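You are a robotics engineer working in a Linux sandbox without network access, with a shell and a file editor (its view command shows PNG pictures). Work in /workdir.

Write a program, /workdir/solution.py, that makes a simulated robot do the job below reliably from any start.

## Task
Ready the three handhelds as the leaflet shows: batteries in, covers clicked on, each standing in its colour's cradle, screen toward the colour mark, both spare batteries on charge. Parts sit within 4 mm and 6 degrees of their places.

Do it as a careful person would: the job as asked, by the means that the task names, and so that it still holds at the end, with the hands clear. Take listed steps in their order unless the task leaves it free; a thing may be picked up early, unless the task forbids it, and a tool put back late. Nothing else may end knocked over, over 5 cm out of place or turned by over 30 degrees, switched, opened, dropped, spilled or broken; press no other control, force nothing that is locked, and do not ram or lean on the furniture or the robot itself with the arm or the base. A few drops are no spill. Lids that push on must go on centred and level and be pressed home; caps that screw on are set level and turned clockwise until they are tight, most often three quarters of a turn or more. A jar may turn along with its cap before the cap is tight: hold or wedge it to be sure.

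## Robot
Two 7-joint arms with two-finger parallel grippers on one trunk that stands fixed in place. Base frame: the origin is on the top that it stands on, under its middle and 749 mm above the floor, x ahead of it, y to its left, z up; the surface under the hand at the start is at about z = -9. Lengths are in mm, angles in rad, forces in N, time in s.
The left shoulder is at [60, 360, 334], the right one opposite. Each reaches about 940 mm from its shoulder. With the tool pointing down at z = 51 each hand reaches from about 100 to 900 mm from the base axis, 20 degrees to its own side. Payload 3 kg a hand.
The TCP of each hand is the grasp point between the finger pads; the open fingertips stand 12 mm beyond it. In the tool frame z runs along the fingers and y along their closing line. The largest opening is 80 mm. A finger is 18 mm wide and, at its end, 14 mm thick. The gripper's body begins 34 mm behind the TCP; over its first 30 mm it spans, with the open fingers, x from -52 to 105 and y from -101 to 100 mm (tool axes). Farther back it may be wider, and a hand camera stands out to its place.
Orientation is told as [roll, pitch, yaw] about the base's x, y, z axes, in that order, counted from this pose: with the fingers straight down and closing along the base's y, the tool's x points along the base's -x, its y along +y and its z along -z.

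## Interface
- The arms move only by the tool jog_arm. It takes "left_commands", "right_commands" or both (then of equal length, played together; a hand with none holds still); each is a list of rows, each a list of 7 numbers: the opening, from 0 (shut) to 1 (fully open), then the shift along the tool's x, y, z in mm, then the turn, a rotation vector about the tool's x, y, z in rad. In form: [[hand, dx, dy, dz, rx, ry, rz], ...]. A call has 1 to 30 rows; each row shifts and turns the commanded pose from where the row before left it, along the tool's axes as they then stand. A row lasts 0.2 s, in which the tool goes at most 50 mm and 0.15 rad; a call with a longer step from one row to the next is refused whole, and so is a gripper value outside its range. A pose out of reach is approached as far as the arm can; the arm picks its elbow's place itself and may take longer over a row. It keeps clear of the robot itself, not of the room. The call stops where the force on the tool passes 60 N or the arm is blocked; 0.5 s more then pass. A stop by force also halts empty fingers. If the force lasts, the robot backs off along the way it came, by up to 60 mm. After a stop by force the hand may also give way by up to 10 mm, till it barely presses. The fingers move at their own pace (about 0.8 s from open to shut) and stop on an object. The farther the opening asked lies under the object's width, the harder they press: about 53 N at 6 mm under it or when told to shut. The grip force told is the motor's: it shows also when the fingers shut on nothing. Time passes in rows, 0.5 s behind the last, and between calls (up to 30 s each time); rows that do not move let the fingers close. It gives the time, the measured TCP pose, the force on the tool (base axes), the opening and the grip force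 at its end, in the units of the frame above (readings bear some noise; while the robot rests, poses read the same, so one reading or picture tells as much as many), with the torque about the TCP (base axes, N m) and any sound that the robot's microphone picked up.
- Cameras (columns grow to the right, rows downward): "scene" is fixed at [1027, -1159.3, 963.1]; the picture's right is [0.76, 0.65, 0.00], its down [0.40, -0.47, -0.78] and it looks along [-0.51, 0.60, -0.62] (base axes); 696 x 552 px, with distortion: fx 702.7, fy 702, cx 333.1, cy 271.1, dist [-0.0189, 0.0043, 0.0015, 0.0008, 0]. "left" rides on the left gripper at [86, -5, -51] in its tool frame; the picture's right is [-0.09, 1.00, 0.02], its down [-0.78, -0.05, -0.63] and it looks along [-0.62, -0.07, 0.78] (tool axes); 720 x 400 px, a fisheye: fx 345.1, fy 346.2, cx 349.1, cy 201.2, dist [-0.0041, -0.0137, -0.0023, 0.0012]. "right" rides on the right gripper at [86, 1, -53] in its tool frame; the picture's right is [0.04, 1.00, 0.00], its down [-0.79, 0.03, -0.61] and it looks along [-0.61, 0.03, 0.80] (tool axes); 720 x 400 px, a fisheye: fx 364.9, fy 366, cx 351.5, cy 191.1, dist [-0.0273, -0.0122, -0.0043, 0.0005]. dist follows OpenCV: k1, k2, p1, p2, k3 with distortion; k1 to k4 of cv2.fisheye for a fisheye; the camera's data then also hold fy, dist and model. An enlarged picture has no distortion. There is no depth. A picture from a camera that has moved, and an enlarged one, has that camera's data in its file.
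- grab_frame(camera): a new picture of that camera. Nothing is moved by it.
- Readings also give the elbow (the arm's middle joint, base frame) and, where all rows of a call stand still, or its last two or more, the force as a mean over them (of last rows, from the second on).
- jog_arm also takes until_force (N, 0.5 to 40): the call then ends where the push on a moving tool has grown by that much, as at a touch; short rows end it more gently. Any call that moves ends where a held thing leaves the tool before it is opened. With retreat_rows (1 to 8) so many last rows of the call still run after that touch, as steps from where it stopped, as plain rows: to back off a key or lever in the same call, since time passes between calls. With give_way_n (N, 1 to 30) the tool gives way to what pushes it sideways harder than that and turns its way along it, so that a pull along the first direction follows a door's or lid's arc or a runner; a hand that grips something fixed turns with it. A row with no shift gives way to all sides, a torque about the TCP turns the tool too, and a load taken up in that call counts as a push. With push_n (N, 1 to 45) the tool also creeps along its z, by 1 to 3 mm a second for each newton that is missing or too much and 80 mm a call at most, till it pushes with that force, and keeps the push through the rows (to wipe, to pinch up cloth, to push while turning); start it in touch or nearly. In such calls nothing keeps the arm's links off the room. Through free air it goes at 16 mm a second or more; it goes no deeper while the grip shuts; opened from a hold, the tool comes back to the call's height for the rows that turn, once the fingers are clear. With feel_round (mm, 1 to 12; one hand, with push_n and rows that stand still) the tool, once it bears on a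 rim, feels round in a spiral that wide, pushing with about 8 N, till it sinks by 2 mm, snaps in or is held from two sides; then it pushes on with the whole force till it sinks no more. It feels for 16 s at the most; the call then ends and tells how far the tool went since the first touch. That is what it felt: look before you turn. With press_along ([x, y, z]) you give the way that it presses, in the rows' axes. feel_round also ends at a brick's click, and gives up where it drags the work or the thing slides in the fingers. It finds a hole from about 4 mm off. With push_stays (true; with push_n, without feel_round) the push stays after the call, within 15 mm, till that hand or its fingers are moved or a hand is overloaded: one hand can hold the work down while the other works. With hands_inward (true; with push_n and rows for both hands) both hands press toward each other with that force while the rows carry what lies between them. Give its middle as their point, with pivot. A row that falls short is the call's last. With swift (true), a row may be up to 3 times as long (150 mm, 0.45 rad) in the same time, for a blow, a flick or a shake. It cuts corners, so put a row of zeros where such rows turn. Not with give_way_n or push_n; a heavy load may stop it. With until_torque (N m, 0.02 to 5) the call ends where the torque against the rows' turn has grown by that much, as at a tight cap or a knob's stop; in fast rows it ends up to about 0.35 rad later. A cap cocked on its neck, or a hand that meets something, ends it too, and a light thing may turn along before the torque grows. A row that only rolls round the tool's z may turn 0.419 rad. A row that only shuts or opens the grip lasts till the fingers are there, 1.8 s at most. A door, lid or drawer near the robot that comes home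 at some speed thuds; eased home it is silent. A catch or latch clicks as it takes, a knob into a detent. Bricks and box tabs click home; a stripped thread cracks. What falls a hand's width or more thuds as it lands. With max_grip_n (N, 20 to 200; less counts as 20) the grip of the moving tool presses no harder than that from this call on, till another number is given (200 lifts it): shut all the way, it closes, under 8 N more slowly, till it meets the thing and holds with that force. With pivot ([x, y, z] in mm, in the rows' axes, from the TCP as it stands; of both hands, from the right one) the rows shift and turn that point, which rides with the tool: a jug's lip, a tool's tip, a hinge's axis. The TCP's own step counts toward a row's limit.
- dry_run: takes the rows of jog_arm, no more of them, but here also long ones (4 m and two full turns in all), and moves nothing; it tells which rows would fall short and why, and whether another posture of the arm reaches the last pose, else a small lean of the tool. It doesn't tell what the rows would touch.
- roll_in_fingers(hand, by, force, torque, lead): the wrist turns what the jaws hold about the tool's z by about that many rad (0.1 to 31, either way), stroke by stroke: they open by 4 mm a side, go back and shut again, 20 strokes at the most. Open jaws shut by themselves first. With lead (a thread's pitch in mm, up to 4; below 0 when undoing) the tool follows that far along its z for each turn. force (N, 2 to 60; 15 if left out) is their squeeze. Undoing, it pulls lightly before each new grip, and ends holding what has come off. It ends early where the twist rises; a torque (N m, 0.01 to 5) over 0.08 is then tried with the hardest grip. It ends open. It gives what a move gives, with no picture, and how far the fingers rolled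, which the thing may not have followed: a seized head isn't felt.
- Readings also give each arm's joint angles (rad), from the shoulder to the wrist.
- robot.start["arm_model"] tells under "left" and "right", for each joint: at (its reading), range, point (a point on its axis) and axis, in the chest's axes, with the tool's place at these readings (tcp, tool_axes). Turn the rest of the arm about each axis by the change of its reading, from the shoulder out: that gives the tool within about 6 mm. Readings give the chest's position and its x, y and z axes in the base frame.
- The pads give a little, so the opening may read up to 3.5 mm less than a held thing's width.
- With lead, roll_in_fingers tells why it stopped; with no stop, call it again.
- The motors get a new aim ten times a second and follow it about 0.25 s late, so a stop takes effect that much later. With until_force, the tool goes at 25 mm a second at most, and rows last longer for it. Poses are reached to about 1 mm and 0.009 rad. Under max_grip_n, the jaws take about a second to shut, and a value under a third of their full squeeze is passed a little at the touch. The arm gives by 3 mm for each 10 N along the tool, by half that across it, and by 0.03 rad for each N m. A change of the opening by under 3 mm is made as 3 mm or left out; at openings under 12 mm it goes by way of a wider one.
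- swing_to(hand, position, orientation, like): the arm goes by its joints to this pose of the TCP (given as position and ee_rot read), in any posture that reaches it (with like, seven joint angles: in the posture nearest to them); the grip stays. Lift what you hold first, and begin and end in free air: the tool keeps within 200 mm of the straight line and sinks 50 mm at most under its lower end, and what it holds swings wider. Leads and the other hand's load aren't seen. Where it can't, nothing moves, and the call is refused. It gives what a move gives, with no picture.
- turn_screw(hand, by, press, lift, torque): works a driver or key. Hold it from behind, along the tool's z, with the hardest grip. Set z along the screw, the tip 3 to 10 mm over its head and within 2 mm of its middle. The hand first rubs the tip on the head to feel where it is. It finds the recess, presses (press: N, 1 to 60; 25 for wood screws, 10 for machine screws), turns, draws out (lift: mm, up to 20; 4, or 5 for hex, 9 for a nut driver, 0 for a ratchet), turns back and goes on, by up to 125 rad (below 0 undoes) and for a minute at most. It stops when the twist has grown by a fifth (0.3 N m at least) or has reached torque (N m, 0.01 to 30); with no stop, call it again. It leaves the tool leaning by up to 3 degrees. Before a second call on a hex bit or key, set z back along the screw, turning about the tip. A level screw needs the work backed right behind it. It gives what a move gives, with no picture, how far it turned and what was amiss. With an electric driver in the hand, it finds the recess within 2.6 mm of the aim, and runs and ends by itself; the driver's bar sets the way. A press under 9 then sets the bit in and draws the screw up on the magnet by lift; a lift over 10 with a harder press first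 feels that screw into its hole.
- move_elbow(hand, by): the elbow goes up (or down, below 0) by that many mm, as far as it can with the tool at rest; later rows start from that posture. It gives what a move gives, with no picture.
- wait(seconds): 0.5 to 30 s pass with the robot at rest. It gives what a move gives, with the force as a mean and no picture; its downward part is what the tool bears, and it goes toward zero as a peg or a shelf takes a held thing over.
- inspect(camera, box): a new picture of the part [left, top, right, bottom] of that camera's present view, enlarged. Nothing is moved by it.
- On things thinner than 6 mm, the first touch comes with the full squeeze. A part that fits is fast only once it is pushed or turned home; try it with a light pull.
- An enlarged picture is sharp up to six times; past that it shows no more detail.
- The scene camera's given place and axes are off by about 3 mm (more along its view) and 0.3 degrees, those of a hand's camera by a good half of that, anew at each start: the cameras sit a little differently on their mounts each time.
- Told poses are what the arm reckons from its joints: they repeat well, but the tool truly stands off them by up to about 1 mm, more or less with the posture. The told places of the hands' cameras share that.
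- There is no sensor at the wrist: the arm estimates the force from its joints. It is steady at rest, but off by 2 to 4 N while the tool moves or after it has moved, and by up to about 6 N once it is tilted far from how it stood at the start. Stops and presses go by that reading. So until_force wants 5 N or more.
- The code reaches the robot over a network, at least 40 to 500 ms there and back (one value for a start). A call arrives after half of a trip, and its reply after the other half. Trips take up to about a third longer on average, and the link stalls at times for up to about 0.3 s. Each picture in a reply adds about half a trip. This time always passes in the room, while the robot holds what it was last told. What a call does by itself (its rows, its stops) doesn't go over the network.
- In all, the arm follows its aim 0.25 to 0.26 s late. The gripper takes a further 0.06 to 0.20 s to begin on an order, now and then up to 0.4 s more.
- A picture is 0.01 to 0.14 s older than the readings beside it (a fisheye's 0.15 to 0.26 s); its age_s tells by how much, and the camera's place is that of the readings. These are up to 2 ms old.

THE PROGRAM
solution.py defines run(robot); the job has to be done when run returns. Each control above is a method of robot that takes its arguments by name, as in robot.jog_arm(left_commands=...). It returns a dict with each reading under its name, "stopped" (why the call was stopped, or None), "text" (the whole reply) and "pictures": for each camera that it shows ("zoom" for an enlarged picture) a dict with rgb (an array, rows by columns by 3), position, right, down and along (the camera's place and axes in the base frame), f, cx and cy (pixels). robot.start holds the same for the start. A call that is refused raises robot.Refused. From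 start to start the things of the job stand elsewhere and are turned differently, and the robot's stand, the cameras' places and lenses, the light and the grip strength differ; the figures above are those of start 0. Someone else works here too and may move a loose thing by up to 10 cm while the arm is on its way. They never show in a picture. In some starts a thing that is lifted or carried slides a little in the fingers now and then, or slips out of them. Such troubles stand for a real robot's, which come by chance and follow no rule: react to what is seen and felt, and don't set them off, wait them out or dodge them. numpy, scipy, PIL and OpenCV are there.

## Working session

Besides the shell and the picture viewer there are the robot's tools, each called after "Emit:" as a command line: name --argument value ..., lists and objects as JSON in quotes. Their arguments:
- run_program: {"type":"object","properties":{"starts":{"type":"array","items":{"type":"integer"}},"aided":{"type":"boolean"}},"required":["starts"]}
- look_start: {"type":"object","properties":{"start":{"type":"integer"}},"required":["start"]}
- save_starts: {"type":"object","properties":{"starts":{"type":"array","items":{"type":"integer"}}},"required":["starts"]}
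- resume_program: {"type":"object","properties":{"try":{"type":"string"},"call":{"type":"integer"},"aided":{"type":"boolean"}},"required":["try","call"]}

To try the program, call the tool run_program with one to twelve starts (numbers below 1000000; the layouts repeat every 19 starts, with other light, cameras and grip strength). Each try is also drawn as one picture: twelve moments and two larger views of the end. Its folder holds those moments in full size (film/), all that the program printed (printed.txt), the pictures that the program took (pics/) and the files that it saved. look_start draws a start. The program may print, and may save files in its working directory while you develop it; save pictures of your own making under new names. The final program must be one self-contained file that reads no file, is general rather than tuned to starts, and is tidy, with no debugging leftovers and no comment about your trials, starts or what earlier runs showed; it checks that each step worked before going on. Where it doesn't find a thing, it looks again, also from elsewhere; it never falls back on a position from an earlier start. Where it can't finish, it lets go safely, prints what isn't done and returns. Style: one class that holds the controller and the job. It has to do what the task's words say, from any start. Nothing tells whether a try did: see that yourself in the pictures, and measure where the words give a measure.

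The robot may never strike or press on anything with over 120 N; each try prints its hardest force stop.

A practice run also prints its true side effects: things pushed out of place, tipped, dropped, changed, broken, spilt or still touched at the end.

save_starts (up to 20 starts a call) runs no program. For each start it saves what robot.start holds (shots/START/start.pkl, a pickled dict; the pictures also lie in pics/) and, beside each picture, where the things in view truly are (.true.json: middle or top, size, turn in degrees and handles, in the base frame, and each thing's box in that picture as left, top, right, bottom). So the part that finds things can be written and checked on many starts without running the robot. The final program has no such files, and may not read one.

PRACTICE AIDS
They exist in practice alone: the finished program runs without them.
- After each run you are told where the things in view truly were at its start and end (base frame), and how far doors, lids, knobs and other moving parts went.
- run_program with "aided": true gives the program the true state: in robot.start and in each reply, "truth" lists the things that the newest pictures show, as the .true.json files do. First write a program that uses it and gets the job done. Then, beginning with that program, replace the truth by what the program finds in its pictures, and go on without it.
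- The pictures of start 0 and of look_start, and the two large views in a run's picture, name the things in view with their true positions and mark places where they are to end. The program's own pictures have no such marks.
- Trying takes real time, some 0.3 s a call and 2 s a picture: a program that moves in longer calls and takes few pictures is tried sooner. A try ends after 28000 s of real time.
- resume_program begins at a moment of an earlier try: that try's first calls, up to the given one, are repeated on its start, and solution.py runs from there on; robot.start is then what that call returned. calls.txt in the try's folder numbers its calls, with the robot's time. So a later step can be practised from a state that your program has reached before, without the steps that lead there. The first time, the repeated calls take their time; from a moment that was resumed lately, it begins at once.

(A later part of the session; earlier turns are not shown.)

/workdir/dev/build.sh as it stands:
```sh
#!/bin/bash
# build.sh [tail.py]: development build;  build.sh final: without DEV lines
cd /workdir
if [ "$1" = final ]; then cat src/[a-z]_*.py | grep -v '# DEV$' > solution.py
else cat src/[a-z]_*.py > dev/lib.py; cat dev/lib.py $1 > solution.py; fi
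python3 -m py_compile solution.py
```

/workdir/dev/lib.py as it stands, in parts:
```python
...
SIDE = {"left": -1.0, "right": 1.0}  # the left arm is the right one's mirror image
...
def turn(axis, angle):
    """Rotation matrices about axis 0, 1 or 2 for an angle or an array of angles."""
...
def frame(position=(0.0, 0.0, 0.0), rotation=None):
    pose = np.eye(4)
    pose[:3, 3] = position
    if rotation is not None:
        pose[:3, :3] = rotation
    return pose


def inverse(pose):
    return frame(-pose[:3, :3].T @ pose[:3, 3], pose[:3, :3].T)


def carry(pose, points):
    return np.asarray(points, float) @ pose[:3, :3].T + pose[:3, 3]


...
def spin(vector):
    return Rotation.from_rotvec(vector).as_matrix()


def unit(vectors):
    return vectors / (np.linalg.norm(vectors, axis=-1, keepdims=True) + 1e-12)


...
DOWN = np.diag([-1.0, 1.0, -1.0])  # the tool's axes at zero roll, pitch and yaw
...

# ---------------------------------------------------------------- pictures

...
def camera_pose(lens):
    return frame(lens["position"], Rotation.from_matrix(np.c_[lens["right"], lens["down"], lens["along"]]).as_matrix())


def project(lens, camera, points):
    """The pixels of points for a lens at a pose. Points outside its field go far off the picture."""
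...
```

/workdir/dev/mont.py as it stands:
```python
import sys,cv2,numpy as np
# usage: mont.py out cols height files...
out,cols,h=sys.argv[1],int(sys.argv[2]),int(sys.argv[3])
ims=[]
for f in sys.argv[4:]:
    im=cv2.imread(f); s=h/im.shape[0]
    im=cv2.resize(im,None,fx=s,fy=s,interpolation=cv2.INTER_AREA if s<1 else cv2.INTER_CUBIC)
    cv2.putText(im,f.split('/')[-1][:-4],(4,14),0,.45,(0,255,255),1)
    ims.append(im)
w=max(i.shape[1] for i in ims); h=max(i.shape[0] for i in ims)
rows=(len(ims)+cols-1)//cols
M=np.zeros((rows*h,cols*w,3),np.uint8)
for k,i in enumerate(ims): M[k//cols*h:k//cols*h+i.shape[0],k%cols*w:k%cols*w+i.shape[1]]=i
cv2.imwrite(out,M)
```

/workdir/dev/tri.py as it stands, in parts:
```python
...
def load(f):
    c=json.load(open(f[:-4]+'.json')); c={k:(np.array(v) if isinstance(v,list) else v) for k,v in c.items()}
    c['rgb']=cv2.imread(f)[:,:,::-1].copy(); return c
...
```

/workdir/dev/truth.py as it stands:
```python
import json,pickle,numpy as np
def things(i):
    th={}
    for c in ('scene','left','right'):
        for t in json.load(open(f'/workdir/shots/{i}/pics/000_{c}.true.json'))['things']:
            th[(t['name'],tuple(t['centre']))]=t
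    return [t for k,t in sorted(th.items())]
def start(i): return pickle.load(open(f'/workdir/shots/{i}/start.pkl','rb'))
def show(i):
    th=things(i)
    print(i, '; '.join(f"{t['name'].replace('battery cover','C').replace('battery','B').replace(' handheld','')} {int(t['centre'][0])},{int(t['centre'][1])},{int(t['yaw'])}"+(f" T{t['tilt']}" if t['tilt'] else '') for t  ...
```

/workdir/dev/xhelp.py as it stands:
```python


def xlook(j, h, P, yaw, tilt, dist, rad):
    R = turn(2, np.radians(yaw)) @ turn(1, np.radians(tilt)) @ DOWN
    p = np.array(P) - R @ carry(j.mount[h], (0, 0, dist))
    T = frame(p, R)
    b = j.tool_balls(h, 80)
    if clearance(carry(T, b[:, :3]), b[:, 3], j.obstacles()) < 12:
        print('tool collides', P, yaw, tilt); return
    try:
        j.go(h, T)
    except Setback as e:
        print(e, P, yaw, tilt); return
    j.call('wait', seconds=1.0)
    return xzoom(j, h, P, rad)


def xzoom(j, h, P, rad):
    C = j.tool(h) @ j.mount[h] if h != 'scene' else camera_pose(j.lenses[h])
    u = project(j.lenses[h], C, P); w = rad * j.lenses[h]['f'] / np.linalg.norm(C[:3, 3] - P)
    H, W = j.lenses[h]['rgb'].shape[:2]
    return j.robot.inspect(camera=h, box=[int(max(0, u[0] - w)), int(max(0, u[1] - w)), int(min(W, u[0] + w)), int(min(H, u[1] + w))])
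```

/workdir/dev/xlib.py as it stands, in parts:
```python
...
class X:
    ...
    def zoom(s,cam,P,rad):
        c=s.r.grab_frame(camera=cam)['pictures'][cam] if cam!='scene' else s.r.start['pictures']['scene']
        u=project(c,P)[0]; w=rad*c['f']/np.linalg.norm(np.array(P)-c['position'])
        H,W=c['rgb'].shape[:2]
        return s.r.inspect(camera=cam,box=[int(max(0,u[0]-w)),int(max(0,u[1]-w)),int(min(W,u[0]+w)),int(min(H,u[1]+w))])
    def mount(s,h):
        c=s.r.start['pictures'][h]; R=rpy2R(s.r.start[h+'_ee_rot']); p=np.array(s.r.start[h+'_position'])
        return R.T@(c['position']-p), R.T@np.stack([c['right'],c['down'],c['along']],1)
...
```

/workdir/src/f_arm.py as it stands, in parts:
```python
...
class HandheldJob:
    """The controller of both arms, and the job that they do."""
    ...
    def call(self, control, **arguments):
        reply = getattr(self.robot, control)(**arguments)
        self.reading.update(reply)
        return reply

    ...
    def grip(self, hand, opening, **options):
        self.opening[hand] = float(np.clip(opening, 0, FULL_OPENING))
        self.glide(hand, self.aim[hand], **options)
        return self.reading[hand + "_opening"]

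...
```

Emit:
run_program --starts '[0]'

```text
start 0: the program ran to its end; ended at 174 s after 107 calls; force stops 0; side effects: none; picture: runs/010_start0/film.png
truly, at the start (base frame, mm): red handheld middle [411.0, -348.0, 6.0], turned -58.0 degrees; battery middle [388.0, -506.0, -2.0], turned 132.0 degrees; yellow handheld middle [236.0, -224.0, 6.0], turned -26.0 degrees; battery middle [640.0, -433.0, -2.0], turned -71.0 degrees; blue handheld middle [268.0, -464.0, 6.0], turned -114.0 degrees; battery middle [596.0, -549.0, -2.0], turned 39.0 degrees; battery middle [123.0, 83.0, -2.0], turned 132.0 degrees; battery middle [485.0, -533.0, -2.0], turned -34.0 degrees; battery cover middle [493.0, -624.0, -2.0], turned 21.0 degrees; battery cover middle [209.0, -92.0, -2.0], turned -60.0 degrees; battery cover middle [130.0, -210.0, -2.0], turned 148.0 degrees; leaflet middle [544.0, 58.0, 129.0], turned -34.0 degrees
truly, at the end (base frame, mm): red handheld middle [411.0, -348.0, 6.0], turned -58.0 degrees; battery middle [388.0, -506.0, -2.0], turned 132.0 degrees; yellow handheld middle [236.0, -224.0, 6.0], turned -26.0 degrees; battery middle [640.0, -433.0, -2.0], turned -71.0 degrees; blue handheld middle [268.0, -464.0, 6.0], turned -114.0 degrees; battery middle [597.0, -549.0, -2.0], turned 39.0 degrees; battery middle [123.0, 83.0, -2.0], turned 132.0 degrees; battery middle [485.0, -533.0, -2.0], turned -34.0 degrees; battery cover middle [493.0, -624.0, -2.0], turned 21.0 degrees; battery cover middle [209.0, -92.0, -2.0], turned -60.0 degrees; battery cover middle [130.0, -210.0, -2.0], turned 148.0 degrees
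   posture off [ 1.33 -0.01 -1.22  2.49  0.21  0.76  0.92] [ 1.09 -0.01 -0.98  2.48  0.22  0.76  0.91]
35.6 53.4
None [ 1.1 -1.7 -1.5]
   refused it found no way there; nothing moved [[1.05, 1.09, -1.35, 2.29, -2.13, 0.86, -2.84], [0.95, 0.37, -1.38, 2.32, 0.02, 0.13, 0.56]]
   refused it found no way there; nothing moved [[1.05, 1.09, -1.35, 2.29, -2.13, 0.86, -2.84], [0.77, 0.51, -1.4, 2.32, -0.35, 0.33, -0.82]]
49.9 53.1
None [-0.6  0.6 -2.1]
   refused it found no way there; nothing moved [[1.05, 1.09, -1.35, 2.29, -2.13, 0.85, -2.84], [0.95, 0.37, -1.38, 2.32, 0.02, 0.13, 0.56]]
   refused it found no way there; nothing moved [[1.05, 1.09, -1.35, 2.29, -2.13, 0.85, -2.84], [0.89, 0.62, -1.3, 2.26, -0.33, 0.47, 0.01]]
   refused it found no way there; nothing moved [[1.05, 1.09, -1.35, 2.29, -2.13, 0.85, -2.84], [1.26, 0.56, -1.24, 2.08, -0.75, 0.47, -1.46]]
   refused it found no way there; nothing moved [[1.05, 1.09, -1.35, 2.29, -2.13, 0.85, -2.84], [1.02, 0.62, -1.23, 2.15, -1.05, 0.48, -1.06]]
   refused it found no way there; nothing moved [[1.03, 0.65, -1.3, 2.26, -1.12, 0.66, -1.61], [0.95, 0.37, -1.38, 2.32, 0.02, 0.13, 0.56]]
the right arm refuses the way
```

```bash
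cd /workdir; ls runs/010_start0/pics/*.png | xargs -n1 basename | tr '\n' ' '; L=($(ls runs/010_start0/pics/*zoom*.png)); python3 dev/mont.py dev/a.png 5 380 ${L[0]} ${L[2]} ${L[6]} ${L[7]} ${L[9]} ${L[11]} ${L[12]} ${L[16]} ${L[19]} ${L[20]}; python3 dev/mont.py dev/b.png 3 300 ${L[@]: -3} $(ls runs/010_start0/pics/*right.png | tail -3)
```

```text
000_left.png 000_right.png 000_scene.png 007_zoom.png 011_zoom.png 016_zoom.png 020_zoom.png 024_zoom.png 029_zoom.png 034_zoom.png 038_zoom.png 041_zoom.png 045_zoom.png 049_zoom.png 053_zoom.png 056_zoom.png 060_zoom.png 064_zoom.png 068_zoom.png 072_zoom.png 076_zoom.png 079_zoom.png 083_zoom.png 087_zoom.png 089_right.png 094_right.png 098_zoom.png 105_zoom.png 112_right.png 116_right.png 120_zoom.png 
```

View /workdir/dev/a.png

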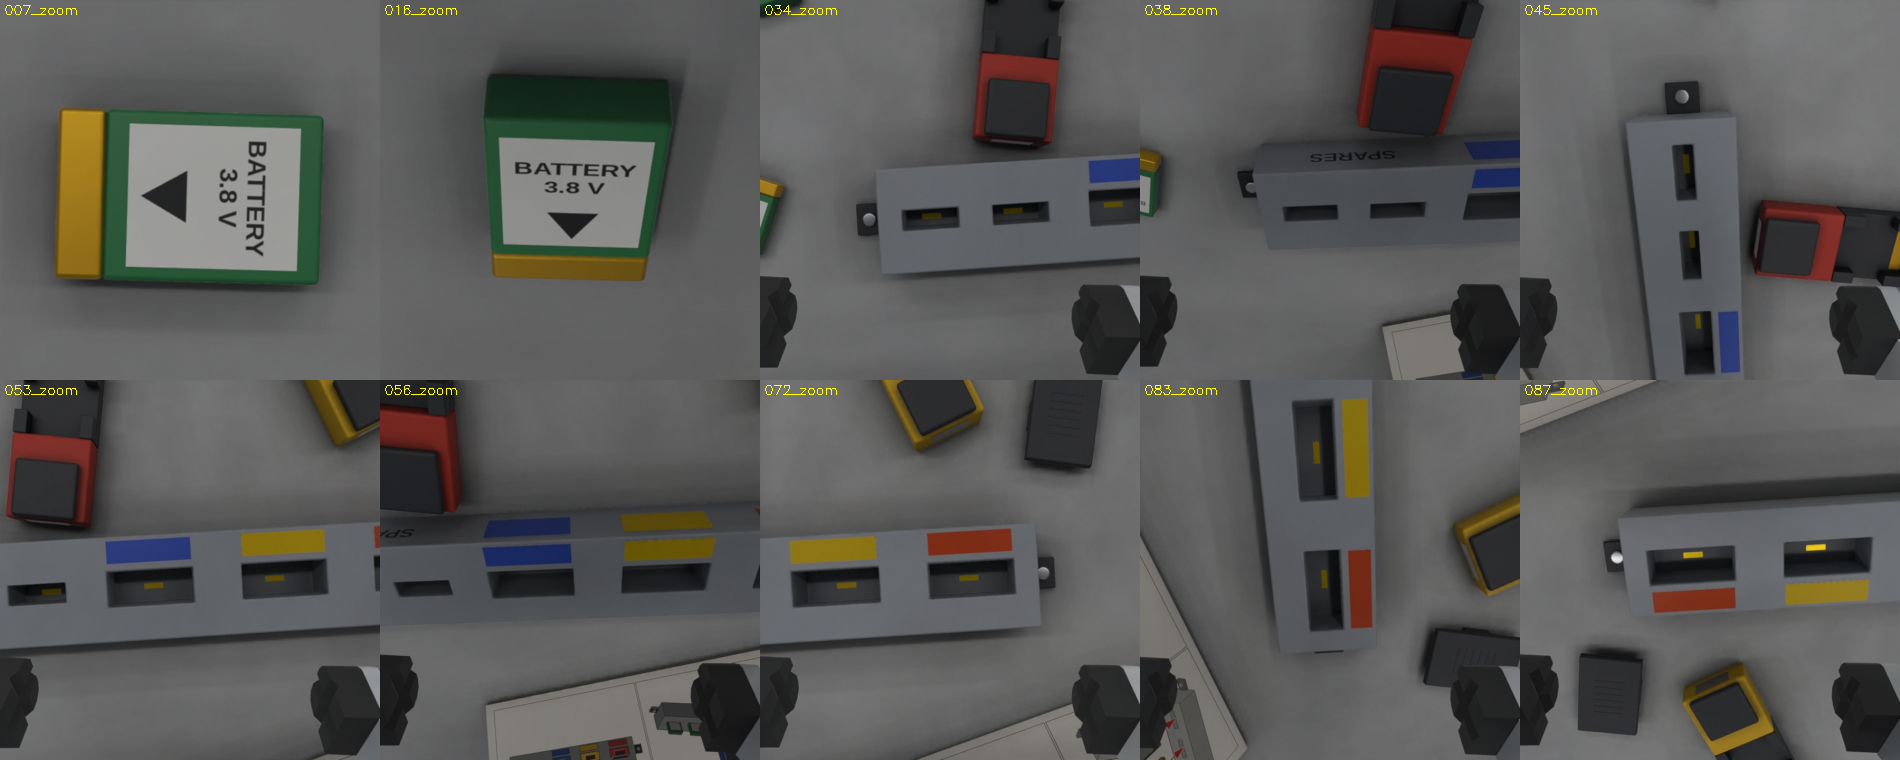

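View /workdir/dev/b.png

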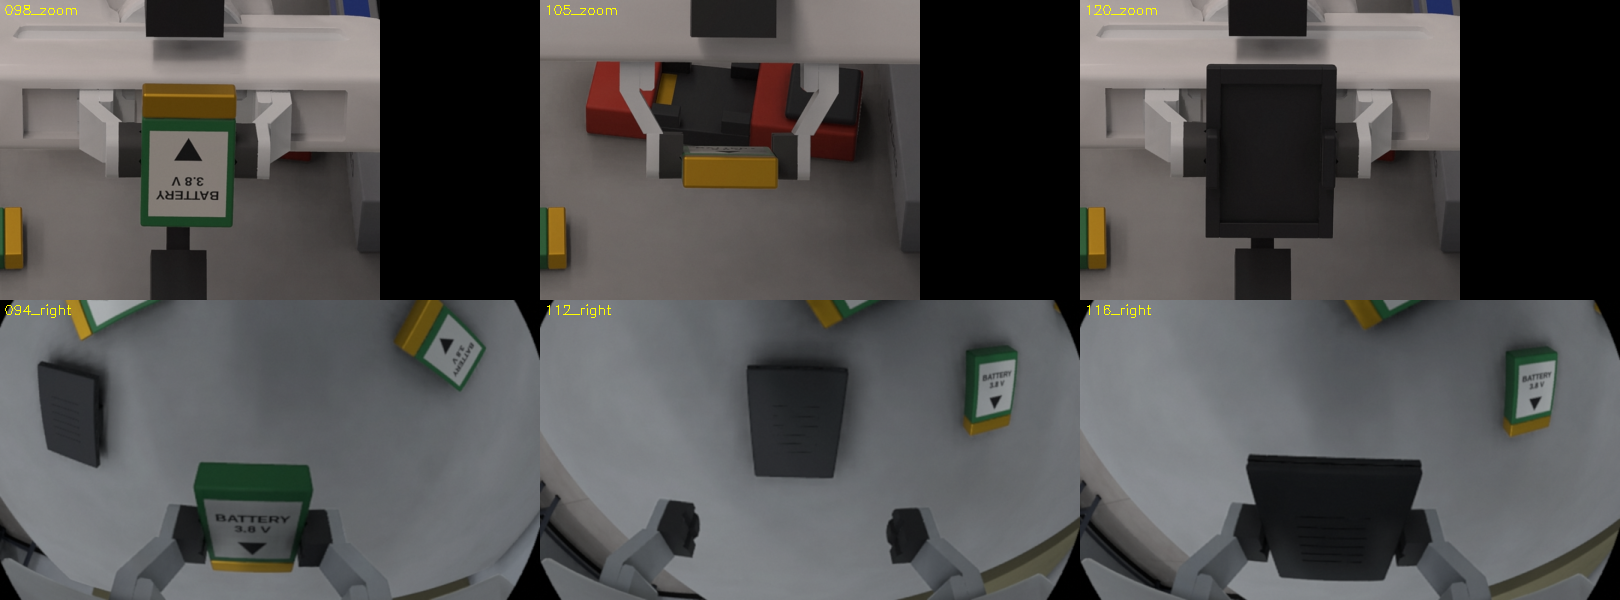

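```bash
cd /workdir
cat >> src/e_vision.py <<'E'

def sample(image, pixels):
    """An image's values at pixels of shape (rows, columns, 2); NaN outside it."""
    pixels = pixels.astype(np.float32)
    return cv2.remap(image, pixels[..., 0], pixels[..., 1], cv2.INTER_LINEAR, borderValue=(np.nan,) * 4)


def tone(rgb):
    """Brightness and two colour components on a log scale, where a change of light is a mere shift."""
    return np.log(np.asarray(rgb, np.float32) + 8) @ TONE_AXES


def entry(low, high, eye, ways):
    """Where rays from an eye enter boxes, as multiples of the rays' vectors; infinity for a miss."""
    ways = np.where(np.abs(ways) < 1e-9, 1e-9, ways)[:, None]
    near, far = (low - eye) / ways, (high - eye) / ways
    enter, leave = np.minimum(near, far).max(2), np.maximum(near, far).min(2)
    return np.where((enter <= leave) & (enter > 0), enter, np.inf)


def hidden(eye, points, blocks):
    """Which points lie behind one of the blocks."""
    behind = np.zeros(len(points), bool)
    for pose, half in blocks:
        local = inverse(pose)
        behind |= entry(-half, half, carry(local, eye), (points - eye) @ pose[:3, :3])[:, 0] < 1
    return behind


def outline(shape, eye, spacing):
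    """Points on the edges where an eye sees the colour change, in the shape's own frame and size.

    Gives the points, their edges' directions, the way outward, and the boxes seen inside and
    outside of them (-1 for the background).
    """
    sizes = np.array([box[1:] for box in shape])
    low, high, rounding = sizes[:, 0:6:2], sizes[:, 1:6:2], sizes[:, 6]
    points, alongs, corners, owners = [], [], [], []
    for owner, axis, first, second in itertools.product(range(len(shape)), range(3), (-1, 1), (-1, 1)):
        corner = np.roll((0, first, second), axis)
        anchor = np.where(corner > 0, high[owner], low[owner])
        length = high[owner, axis] - low[owner, axis] - 2 * rounding[owner] - 2
        if ((eye - anchor) * corner > 0).sum() == 1 and length > 1:
            count = int(np.ceil(length / spacing))
            along = np.eye(3)[axis]
            points.append(anchor + np.outer(rounding[owner] + 1 + (np.arange(count) + 0.5) * length / count, along))
            alongs, corners, owners = alongs + [along] * count, corners + [corner] * count, owners + [owner] * count
    points, alongs, corners, owners = np.vstack(points), np.array(alongs), np.array(corners), np.array(owners)
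    outward = unit(np.cross(alongs, points - eye))
    outward *= np.sign((outward * corners).sum(1))[:, None]
    seen = []
    for offset in (-0.8, 0.5, 1.6):
        depths = entry(low, high, eye, points + offset * outward - eye)
        seen.append(np.where(np.isfinite(depths.min(1)), depths.argmin(1), -1))
    colours = np.array([box[0] for box in shape] + ["table"])
    keep = (seen[0] == owners) & (colours[seen[1]] != colours[owners]) & (colours[seen[1]] == colours[seen[2]])
    points = points + rounding[owners, None] * (outward - corners)
    return points[keep], alongs[keep], outward[keep], owners[keep], seen[1][keep]


def find_edges(view, thing, reach, blocks=()):
    """Looks, within reach mm of a thing's expected edges, for the colour steps that belong there."""
    shape, eye = SHAPES[thing.kind], view.camera[:3, 3]
    local, along, outward, inner, outer = outline(shape, carry(inverse(thing.pose), eye) / thing.scale, 1.5)
    tones = tone([COLOURS[thing.colour if box[0] == "body" else box[0]] for box in shape] + [COLOURS["table"]])
    expected = tones[inner] - tones[outer]
    points = carry(thing.pose, local * thing.scale)
    pixels, ahead, beside = (project(view.lens, view.camera, points + way @ thing.pose[:3, :3].T)
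                             for way in (0 * along, along, outward))
    normals = unit(ahead - pixels) @ ((0, 1), (-1, 0))
    density = ((beside - pixels) * normals).sum(1)  # pixels for a mm
    normals, density = normals * np.sign(density)[:, None], np.abs(density)
    keep = ((pixels > 6) & (pixels < np.array(view.rgb.shape[1::-1]) - 7)).all(1)
    keep &= ~hidden(eye, points, blocks) & (np.linalg.norm(expected, axis=1) > 0.2)
    edges = SimpleNamespace(view=view, local=local[keep], normals=normals[keep], density=density[keep],
                            pixels=pixels[keep], found=np.zeros(keep.sum(), bool), owners=inner[keep])
    if not keep.any():
        return edges
    span = int(np.clip(reach * np.median(edges.density), 2, 90))
    offsets = np.arange(-span - 5, span + 6)
    profiles = sample(view.rgb, edges.pixels[:, None] + offsets[:, None] * edges.normals[:, None])
    levels, way = tone(profiles), unit(expected[keep])[:, None]
    steps = (levels[:, 2:-8] + levels[:, 3:-7] - levels[:, 7:-3] - levels[:, 8:-2]) / 2
    match = (steps * way).sum(2)
    match = np.nan_to_num(match - 0.4 * np.linalg.norm(steps - match[..., None] * way, axis=2))
    match /= np.linalg.norm(expected[keep], axis=1)[:, None]
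    best = (np.tanh(1.5 * match) * (1 - 0.3 * np.abs(offsets[5:-5]) / span)).argmax(1)
    rows = np.arange(len(best))
    window = np.nan_to_num(profiles[rows[:, None], best[:, None] + np.arange(1, 10)])
    slopes = (np.diff(window, axis=1) * unit(window[:, -2] - window[:, 1])[:, None]).sum(2)
    slopes = np.maximum(slopes - 0.4 * slopes.max(1, keepdims=True), 0) + 1e-6
    shift = offsets[best + 5] + slopes @ (np.arange(8) - 3.5) / slopes.sum(1)
    edges.pixels = edges.pixels + shift[:, None] * edges.normals
    edges.found = match[rows, best] > 0.22
    return edges


def edge_errors(edges, pose, scale):
    """How far, in mm, the edges found lie from those of a thing at this pose and of this size."""
    pixels = project(edges.view.lens, edges.view.camera, carry(pose, edges.local * scale))
    return ((pixels - edges.pixels) * edges.normals).sum(1) / edges.density


def settle(errors, start, spreads, tolerance, rounds=4):
    """Robust least squares by Gauss-Newton steps. Each unknown is held to zero by its spread; 0 fixes it."""
    values, spreads = np.array(start, float), np.array(spreads, float)
    free = np.flatnonzero(spreads)
    for _ in range(rounds):
        now = errors(values)
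        slopes = np.array([(errors(values + 1e-3 * spreads * (np.arange(len(values)) == i)) - now) * 1e3 for i in free])
        weights = 1 / (1 + (now / tolerance) ** 2) ** 2 / (4 * tolerance ** 2)
        step = np.linalg.solve(slopes * weights @ slopes.T + np.eye(len(free)),
                               slopes @ (weights * now) + values[free] / spreads[free])
        values[free] -= step * spreads[free]
    return values


def fit(thing, views, spreads, reaches, blocks=()):
    """A copy of a thing, moved so that its edges lie on those in the views.

    spreads tells how far it may be off: along and about its own axes, and in size. The copy's
    support is the share of the expected edges that are there, and extent their length in mm.
    """
    fitted, values = SimpleNamespace(**vars(thing)), np.zeros(7)

    def placed(values):
        return thing.pose @ frame(values[:3], spin(values[3:6])), thing.scale * (1 + values[6])

    def errors(values):
        return np.concatenate([edge_errors(edges, *placed(values))[edges.found] for edges in fitted.edges])

    for reach in reaches:
        fitted.edges = [find_edges(view, fitted, reach, [*blocks, *view.blocks]) for view in views]
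        pixel = 1 / np.median(np.concatenate([edges.density for edges in fitted.edges] + [[1.0]]))
        values = settle(errors, values, spreads, max(0.4 * reach, 0.6 * pixel))
        fitted.pose, fitted.scale = placed(values)
    expected = sum(len(edges.found) for edges in fitted.edges)
    close = (np.abs(errors(values)) < max(0.7, 1.2 * pixel)).sum()
    fitted.support, fitted.extent = close / max(expected, 1), 1.5 * close
    return fitted

E
cat > src/c_shapes.py <<'E'
# ---------------------------------------------------------------- the things' shapes

COLOURS = {
    "table": (128, 128, 128), "grey": (120, 124, 132), "dark": (52, 53, 57), "hole": (70, 72, 75),
    "white": (195, 195, 195), "green": (40, 105, 60), "gold": (185, 140, 35),
    "red": (155, 48, 40), "yellow": (185, 150, 30), "blue": (40, 72, 155)}
TONE_AXES = np.array([(0.25, 0.25, 0.25), (0.71, -0.71, 0), (0.41, 0.41, -0.82)], np.float32).T

SHAPES = {
    "handheld": [
        ("body", -66.0, -29.0, -28.2, 28.2, 0.5, 24.5, 1.5),
        ("body", 29.0, 90.0, -28.2, 28.2, 0.5, 24.5, 1.5)],
}

E
dev/build.sh; cd dev; cat > dv.py <<'E'
import json,glob,sys
from lib import *
import lib
np.set_printoptions(precision=2,suppress=True,linewidth=200)
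def loadview(f):
    c=json.load(open(f[:-4]+'.json'))
    return SimpleNamespace(lens=c,camera=camera_pose(c),rgb=cv2.GaussianBlur(cv2.imread(f)[:,:,::-1].astype(np.float32),(0,0),0.7),blocks=[],name=f)
def draw(th,edges,im=None):
    v=edges.view
    if im is None: im=np.clip(v.rgb[:,:,::-1],0,255).astype(np.uint8).copy()
    px=project(v.lens,v.camera,carry(th.pose,edges.local*th.scale)); e=edge_errors(edges,th.pose,th.scale)
    for p,q,f,r in zip(px,edges.pixels,edges.found,e):
        cv2.circle(im,tuple(np.round(p*16).astype(int)),20,(0,255,0) if f and abs(r)<.35 else ((0,255,255) if f and abs(r)<.8 else (255,0,255)),-1,cv2.LINE_AA,4)
    return im
def sheet(ims,cols,h,out='/workdir/dev/a.png'):
    ims=[cv2.resize(i,None,fx=h/i.shape[0],fy=h/i.shape[0],interpolation=cv2.INTER_AREA) for i in ims]
    w=max(i.shape[1] for i in ims); h=max(i.shape[0] for i in ims)
    M=np.zeros(((len(ims)+cols-1)//cols*h,cols*w,3),np.uint8)
    for k,i in enumerate(ims): M[k//cols*h:k//cols*h+i.shape[0],k%cols*w:k%cols*w+i.shape[1]]=i
    cv2.imwrite(out,M)
def T2(x,y,z,a): return frame((x,y,z),turn(2,np.radians(a)))
E
cat > ba.py <<'E'
from dv import *
import pickle
from truth import start
st=start(0); tool=frame(st['right_position'],Rotation.from_euler('xyz',st['right_ee_rot']).as_matrix()@DOWN); mount=inverse(tool)@camera_pose(st['pictures']['right'])
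Z6=sorted(glob.glob('../runs/006_start0/pics/*zoom.png')); Z10=sorted(glob.glob('../runs/010_start0/pics/*zoom.png'))
V={'handheld':Z6[:9],'cover':Z6[9:12],'battery':Z10[:6],'dock':Z10[6:21]}
V={k:[loadview(f) for f in v] for k,v in V.items()}
for vs in V.values():
    for v in vs: v.told=v.camera
d=dict(foot=-66.5,bay=29.3,head=91.3,hw=28.6,h0=0.5,ht=24.8,floor=12,post=12.5,pin=19.2,pt=24.8,pad0=49,pad1=89,padw=22.3,padt=28.4,g0=-28,g1=-19,gw=17.5,fw=28.6,
 b0=-28.6,b1=-18.5,bw=18.3,bt=12.2,l0=-13,l1=24,lw=15.2,cl=36.7,cw=25.5,c0=8,ct=13.8,tl=11.5,tw=25,
 pitch=91,dh=38,df=-36,db=32,d0=-275,d1=138,mw=28,m0=-33,m1=-17,f0=10,f1=32,pw=29.5,pd=13.5,s1=-177,s2=-238,sw=19.5,sd=7.5,sx=0,hr=1.5,br=1.,cr=.8,pr=1.2)
def shapes(d):
    globals().update(d)
    return {'handheld':[("body",foot,-bay,-hw,hw,h0,ht,hr),("body",bay,head,-hw,hw,h0,ht,hr),("dark",-bay,bay,-fw,fw,h0,floor,.6)]
      +[("dark",a,b,c,e,floor,pt,.6) for a,b in((-bay,-post),(post,bay)) for c,e in ((-fw,-pin),(pin,fw))]
      +[("dark",pad0,pad1,-padw,padw,ht,padt,pr),("gold",g0,g1,-gw,gw,floor,floor+.1,0)],
     'battery':[("green",b1,-b0,-bw,bw,0,bt,br),("gold",b0,b1,-bw,bw,0,bt,br),("white",l0,l1,-lw,lw,bt,bt+.05,0)],
     'cover':[("dark",-cl,cl,-cw,cw,c0,ct,cr),("dark",-tl,tl,-tw,-19.5,0,c0,cr),("dark",-tl,tl,19.5,tw,0,c0,cr)],
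     'dock':[("grey",df,db,d0,d1,0,dh,0)]+[b for c,y in(("red",pitch),("yellow",0),("blue",-pitch)) for b in [(c,m0,m1,y-mw,y+mw,dh,dh+.05,0),(c,df-.05,df,y-mw,y+mw,f0,f1,0),("hole",-pd,pd,y-pw,y+pw,dh,dh+.05,0)]]
       +[("hole",sx-sd,sx+sd,y-sw,y+sw,dh,dh+.05,0) for y in (s1,s2)]}
P0={'handheld':T2(411,-348,-9,32)@frame((-12,0,0)),'cover':T2(493,-624,-9,111),'battery':T2(596,-549,-9,129),'dock':T2(400,-150,-9,40)}
if __name__=='__main__':
    lib.SHAPES.update(shapes(d))
    TH={}
    for k in V:
        best=None
        for dx,dy in ([(0,0)] if k!='dock' else itertools.product((-30,-10,10,30),(-30,0,30))):
            t=fit(SimpleNamespace(kind=k,colour='red',pose=P0[k]@frame((dx,dy,0)),scale=1.),V[k][:6],[10,10,0,0,0,.1,0],[15,8,5,3] if k=='dock' else [4,3])
            if best is None or t.extent>best.extent: best=t
        TH[k]=best; print(k,best.pose[:3,3],best.support)
    keys=list(d); names=list(V); nv=sum(len(v) for v in V.values())
    x=np.zeros(6+1+3*4+len(keys)+3*nv); d0_=dict(d); base={k:TH[k].pose for k in V}
    def apply(x):
        E=frame(x[:3],spin(x[3:6])); i=19+len(keys)
        for vs in V.values():
            for v in vs: v.camera=frame(x[i:i+3])@v.told@E; i+=3
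        for n,k in enumerate(names): TH[k].pose=base[k]@frame((x[7+3*n],x[8+3*n],x[6]),turn(2,x[9+3*n]))
        return shapes({k:d0_[k]+x[19+n] for n,k in enumerate(keys)})
    for reach in (5,4,3,2,1.5,1,.8):
        S0=apply(x); lib.SHAPES.update(S0)
        ED={k:[find_edges(v,TH[k],reach) for v in V[k]] for k in V}
        for k in V:
            B=np.array([b[1:] for b in S0[k]])
            for e in ED[k]:
                lo,hi,r=B[e.owners,0:6:2],B[e.owners,1:6:2],B[e.owners,6:7]
                inner=np.clip(e.local,lo+r,hi-r); e.w=(inner-lo-r)/(hi-lo-2*r); e.n=(e.local-inner)/np.maximum(r,1e-6)
        def err(x):
            S=apply(x); out=[]
            for k in V:
                B=np.array([b[1:] for b in S[k]])
                for e in ED[k]:
                    lo,hi,r=B[e.owners,0:6:2],B[e.owners,1:6:2],B[e.owners,6:7]
                    e.local=lo+r+e.w*(hi-lo-2*r)+e.n*r
                    out.append(edge_errors(e,TH[k].pose,1.)[e.found])
            return np.concatenate(out)
        x=settle(err,x,[3]*3+[.005]*3+[.5]+[5,5,.05]*4+[.3 if k in('hr','br','cr','pr') else 4 for k in keys]+[.3]*3*nv,reach*.4,3)
        e=err(x); print(reach,np.median(np.abs(e)),x[:3],x[3:6]*1000,x[6])
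    dd={k:round(float(d0_[k]+x[19+n]),2) for n,k in enumerate(keys)}; print(dd)
    print('view offsets rms',x[19+len(keys):].reshape(-1,3).std(0))
    for k in V: print(k,TH[k].pose[:3,3],np.degrees(np.arctan2(TH[k].pose[1,0],TH[k].pose[0,0])))
    pickle.dump((dd,x[:6]),open('ba.pkl','wb'))
    sheet([draw(TH[k],ED[k][i]) for k,i in (('handheld',0),('handheld',3),('handheld',4),('cover',1),('battery',2),('dock',0),('dock',5),('dock',6))],4,480)
E
time python3 ba.py
```

```text
handheld [ 401.01 -353.98   -9.  ] 0.45606975184439974
cover [ 493.59 -623.45   -9.  ] 0.5164609053497943
battery [ 596.67 -548.94   -9.  ] 0.45394736842105265
dock [ 409.65 -144.92   -9.  ] 0.2903225806451613
5 0.08823920832535964 [-0.41 -1.49 -0.69] [-1.03 -0.44  2.57] 0.008412497817451577
4 0.07764091809870005 [-0.4  -1.49 -0.74] [-1.05 -0.53  2.58] 0.010054712565380227
3 0.06848172643269523 [-0.42 -1.57 -0.77] [-1.44 -0.46  2.61] -0.011252685082542792
2 0.058788470388750264 [-0.46 -1.59 -0.82] [-1.53 -0.35  2.65] -0.03772663779046058
1.5 0.05288773631172887 [-0.48 -1.61 -0.85] [-1.62 -0.25  2.68] -0.07018972294848703
1 0.04686278531788505 [-0.51 -1.53 -0.88] [-1.3  -0.16  2.68] -0.0975904233449134
0.8 0.04283844596492613 [-0.52 -1.44 -0.82] [-0.9  -0.1   2.74] -0.11132965573370111
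{'foot': -66.93, 'bay': 29.65, 'head': 90.47, 'hw': 28.36, 'h0': 0.69, 'ht': 22.83, 'floor': 12.7, 'post': 12.3, 'pin': 19.06, 'pt': 22.82, 'pad0': 48.73, 'pad1': 89.36, 'padw': 22.23, 'padt': 28.37, 'g0': -28.31, 'g1': -19.2, 'gw': 17.43, 'fw': 28.42, 'b0': -28.4, 'b1': -18.6, 'bw': 18.21, 'bt': 12.7, 'l0': -13.29, 'l1': 23.41, 'lw': 15.29, 'cl': 36.47, 'cw': 25.29, 'c0': 8.27, 'ct': 14.38, 'tl': 11.23, 'tw': 25.17, 'pitch': 91.62, 'dh': 40.85, 'df': -35.8, 'db': 32.0, 'd0': -275.0, 'd1': 138.0, 'mw': 28.43, 'm0': -32.53, 'm1': -17.4, 'f0': 12.85, 'f1': 34.81, 'pw': 29.37, 'pd': 12.16, 's1': -171.4, 's2': -232.58, 'sw': 15.63, 'sd': 6.9, 'sx': 0.05, 'hr': 1.63, 'br': 1.34, 'cr': 0.85, 'pr': 1.35}
view offsets rms [0.11 0.13 0.1 ]
handheld [ 400.49 -353.97   -9.11] 31.693093678751755
cover [ 492.71 -624.43   -9.11] 111.1327019159965
battery [ 596.1  -549.43   -9.11] 129.33695434814297
dock [ 409.67 -146.04   -9.11] 40.297728929803455
real	0m18.444s
user	0m20.407s
sys	0m0.372s
```

View /workdir/dev/a.png

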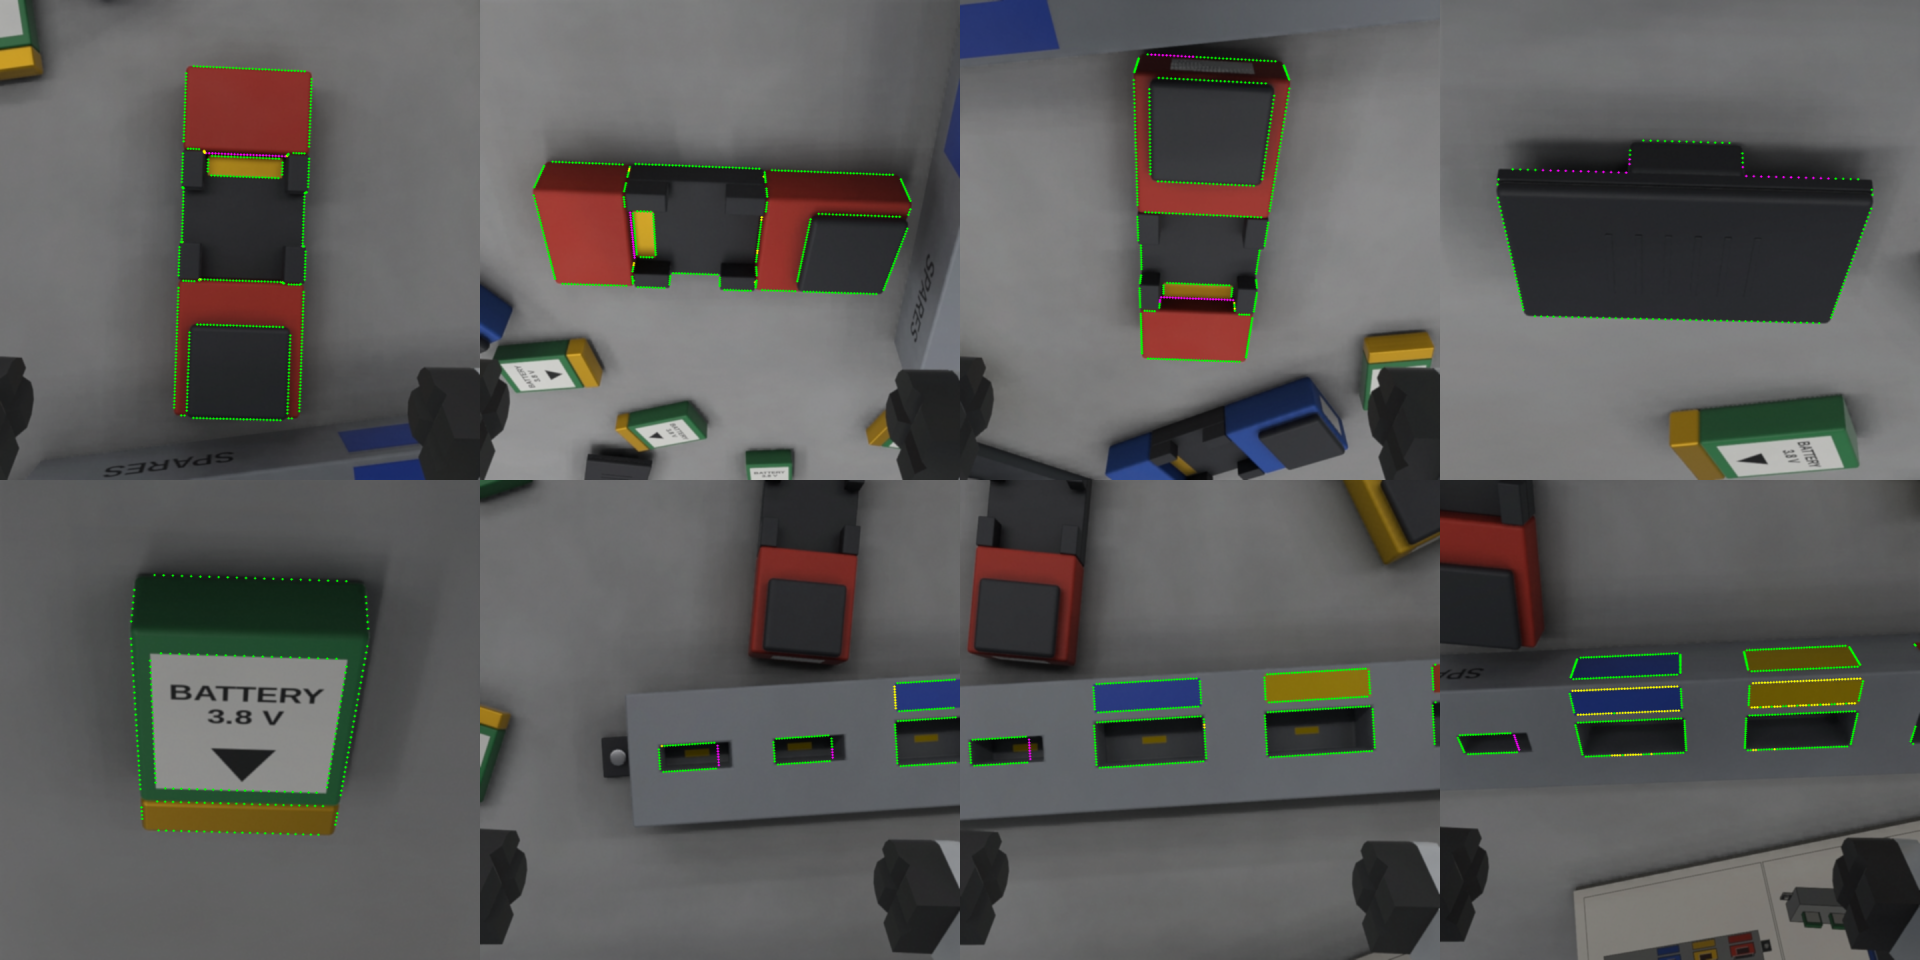

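```bash
cd /workdir/dev; sed -i 's/s1=-177,s2=-238/s1=-167.5,s2=-228.5/; s/dh=38,/dh=40.5,/; s/ht=24.8/ht=22.4/; s/pt=24.8/pt=22.4/; s/h0=0.5/h0=0./; s/f0=10,f1=32/f0=12.2,f1=34.4/; s/pd=13.5/pd=12.2/; s/\[.005\]\*3+\[.5\]/[.005]*3+[2]/; s/T2(400,-150,-9,40)/T2(409.7,-146,-9,40.3)/; s/itertools.product((-30,-10,10,30),(-30,0,30))/[(0,0)]/; s/\[15,8,5,3\]/[4,3]/; s/for reach in (5,4,3,2,1.5,1,.8)/for reach in (4,3,2,1.5,1,.8,.6,.5)/' ba.py; python3 ba.py | tail -8
cd ..; cat dev/xhelp.py - > dev/t.py <<'E'
def run(robot):
    j=HandheldJob(robot)
    for h in SIDE:
        print(h, np.round(j.mount[h],5).tolist())
        for w in (80,36,0):
            print(j.grip(h,w)); j.call('wait',seconds=0.7); print(j.reading[h+'_opening'])
            C=j.mount[h]; u=project(j.lenses[h],C,np.array([(9,y*(w/2+18),z) for y in(-1,1) for z in(-20,16)]))
            robot.inspect(camera=h,box=[int(v) for v in np.clip(np.r_[u.min(0),u.max(0)],0,[720,400]*2)])
E
dev/build.sh dev/t.py
```

```text
0.6 0.03885380160923304 [-0.53 -1.3  -0.72] [-0.23 -0.06  2.78] -0.1514859454290917
0.5 0.03833752230611649 [-0.54 -1.31 -0.68] [-0.21 -0.04  2.67] -0.14460847834267107
{'foot': -66.95, 'bay': 29.63, 'head': 90.36, 'hw': 28.36, 'h0': 0.71, 'ht': 22.76, 'floor': 12.69, 'post': 12.31, 'pin': 19.01, 'pt': 22.8, 'pad0': 48.65, 'pad1': 89.3, 'padw': 22.23, 'padt': 28.41, 'g0': -28.24, 'g1': -19.22, 'gw': 17.42, 'fw': 28.41, 'b0': -28.39, 'b1': -18.62, 'bw': 18.22, 'bt': 12.74, 'l0': -13.27, 'l1': 23.4, 'lw': 15.27, 'cl': 36.45, 'cw': 25.28, 'c0': 8.32, 'ct': 14.42, 'tl': 11.23, 'tw': 25.1, 'pitch': 91.62, 'dh': 40.62, 'df': -35.67, 'db': 32.0, 'd0': -275.0, 'd1': 138.0, 'mw': 28.43, 'm0': -32.57, 'm1': -17.43, 'f0': 12.75, 'f1': 34.74, 'pw': 29.37, 'pd': 12.14, 's1': -167.88, 's2': -229.05, 'sw': 19.16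, 'sd': 6.9, 'sx': 0.04, 'hr': 1.64, 'br': 1.42, 'cr': 0.88, 'pr': 1.48}
view offsets rms [0.13 0.13 0.11]
handheld [ 400.52 -353.95   -9.14] 31.695483694313175
cover [ 492.71 -624.42   -9.14] 111.13522195696217
battery [ 596.09 -549.44   -9.14] 129.3386277598489
dock [ 409.66 -146.07   -9.14] 40.30298798453024
```

Emit:
run_program --starts '[0,5]'

```text
start 0: the program ran to its end; ended at 16 s after 18 calls; force stops 0; side effects: none; picture: runs/011_start0/film.png
truly, at the start (base frame, mm): red handheld middle [411.0, -348.0, 6.0], turned -58.0 degrees; battery middle [388.0, -506.0, -2.0], turned 132.0 degrees; yellow handheld middle [236.0, -224.0, 6.0], turned -26.0 degrees; battery middle [640.0, -433.0, -2.0], turned -71.0 degrees; blue handheld middle [268.0, -464.0, 6.0], turned -114.0 degrees; battery middle [596.0, -549.0, -2.0], turned 39.0 degrees; battery middle [123.0, 83.0, -2.0], turned 132.0 degrees; battery middle [485.0, -533.0, -2.0], turned -34.0 degrees; battery cover middle [493.0, -624.0, -2.0], turned 21.0 degrees; battery cover middle [209.0, -92.0, -2.0], turned -60.0 degrees; battery cover middle [130.0, -210.0, -2.0], turned 148.0 degrees; leaflet middle [544.0, 58.0, 129.0], turned -34.0 degrees
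truly, at the end (base frame, mm): red handheld middle [411.0, -348.0, 6.0], turned -58.0 degrees; battery middle [388.0, -506.0, -2.0], turned 132.0 degrees; yellow handheld middle [236.0, -224.0, 6.0], turned -26.0 degrees; battery middle [640.0, -433.0, -2.0], turned -71.0 degrees; blue handheld middle [268.0, -464.0, 6.0], turned -114.0 degrees; battery middle [596.0, -549.0, -2.0], turned 39.0 degrees; battery middle [123.0, 83.0, -2.0], turned 132.0 degrees; battery middle [485.0, -533.0, -2.0], turned -34.0 degrees; battery cover middle [493.0, -624.0, -2.0], turned 21.0 degrees; battery cover middle [209.0, -92.0, -2.0], turned -60.0 degrees; battery cover middle [130.0, -210.0, -2.0], turned 148.0 degrees; leaflet middle [544.0, 58.0, 129.0], turned -34.0 degrees
left [[-0.08769, -0.77647, -0.62403, 85.10923], [0.99591, -0.05461, -0.072, -4.52979], [0.02183, -0.62779, 0.77808, -50.7], [0.0, 0.0, 0.0, 1.0]]
80.1
80.1
36.3
36.3
0.0
0.0
right [[0.04479, -0.79474, -0.6053, 85.6], [0.999, 0.03581, 0.0269, 0.6], [0.00029, -0.60589, 0.79555, -53.4], [0.0, 0.0, 0.0, 1.0]]
80.1
80.1
35.4
35.4
0.0
0.0

start 5: the program ran to its end; ended at 16 s after 18 calls; force stops 0; side effects: none; picture: runs/011_start5/film.png
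truly, at the start (base frame, mm): red handheld middle [128.0, 23.0, 8.0], turned -12.0 degrees; battery middle [262.0, -308.0, 0.0], turned 77.0 degrees; yellow handheld middle [265.0, 8.0, 8.0], turned 130.0 degrees; battery middle [456.0, -416.0, 0.0], turned 154.0 degrees; blue handheld middle [296.0, -176.0, 8.0], turned -100.0 degrees; battery middle [294.0, 207.0, 0.0], turned -27.0 degrees; battery middle [511.0, -286.0, 0.0], turned -47.0 degrees; battery middle [313.0, -472.0, 0.0], turned 78.0 degrees; battery cover middle [357.0, -402.0, 1.0], turned -14.0 degrees; battery cover middle [298.0, 315.0, 1.0], turned 37.0 degrees; battery cover middle [420.0, 293.0, 1.0], turned -57.0 degrees; leaflet middle [644.0, 99.0, 137.0], turned -93.0 degrees
truly, at the end (base frame, mm): red handheld middle [128.0, 23.0, 8.0], turned -12.0 degrees; battery middle [262.0, -308.0, 0.0], turned 77.0 degrees; yellow handheld middle [265.0, 8.0, 8.0], turned 130.0 degrees; battery middle [456.0, -416.0, 0.0], turned 154.0 degrees; blue handheld middle [296.0, -176.0, 8.0], turned -100.0 degrees; battery middle [294.0, 207.0, 0.0], turned -27.0 degrees; battery middle [511.0, -286.0, 0.0], turned -47.0 degrees; battery middle [313.0, -472.0, 0.0], turned 78.0 degrees; battery cover middle [357.0, -402.0, 1.0], turned -14.0 degrees; battery cover middle [298.0, 315.0, 1.0], turned 37.0 degrees; battery cover middle [420.0, 293.0, 1.0], turned -57.0 degrees; leaflet middle [644.0, 99.0, 137.0], turned -93.0 degrees
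left [[-0.03469, -0.79379, -0.6072, 89.0], [0.99817, -0.05758, 0.01825, 4.6], [-0.04945, -0.60545, 0.79434, -52.2], [0.0, 0.0, 0.0, 1.0]]
80.0
80.0
36.5
36.5
0.0
0.0
right [[0.00124, -0.7852, -0.61923, 87.99662], [0.9998, 0.01324, -0.01478, -1.776], [0.0198, -0.61909, 0.78507, -54.9], [0.0, 0.0, 0.0, 1.0]]
80.0
80.0
36.3
36.3
0.0
0.0
```

```bash
cd /workdir
cd dev; python3 - <<'E'
from dv import *
from truth import start
ims=[]
for s in (0,5):
    st=start(s); Z=sorted(glob.glob(f'../runs/011_start{s}/pics/*zoom.png'))
    for n,f in enumerate(Z):
        h='left' if n<3 else 'right'; w=(80,36,0)[n%3]
        if (s,h) not in ((0,'right'),(5,'left')): continue
        tool=frame(st[h+'_position'],Rotation.from_euler('xyz',st[h+'_ee_rot']).as_matrix()@DOWN); m=inverse(tool)@camera_pose(st['pictures'][h])
        if s==0: m=m@frame((-.54,-1.31,-.68),spin((-.0002,0,.0027)))
        v=loadview(f); im=np.clip(v.rgb[:,:,::-1]*1.5,0,255).astype(np.uint8).copy()
        for p in project(v.lens,m,np.array([(9,sg*(w/2+y),z) for sg in(-1,1) for y in (0,9,14) for z in(-9,12)])): cv2.circle(im,tuple(p.round().astype(int)),2,(0,255,255),-1)
        ims.append(im); print(im.shape,v.lens['f'])
sheet(ims,3,560)
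E
```

```text
(720, 720, 3) 447.2
(720, 720, 3) 723.3
(720, 720, 3) 1450.6
(720, 720, 3) 455.2
(720, 720, 3) 735.9
(720, 720, 3) 1474.4
```

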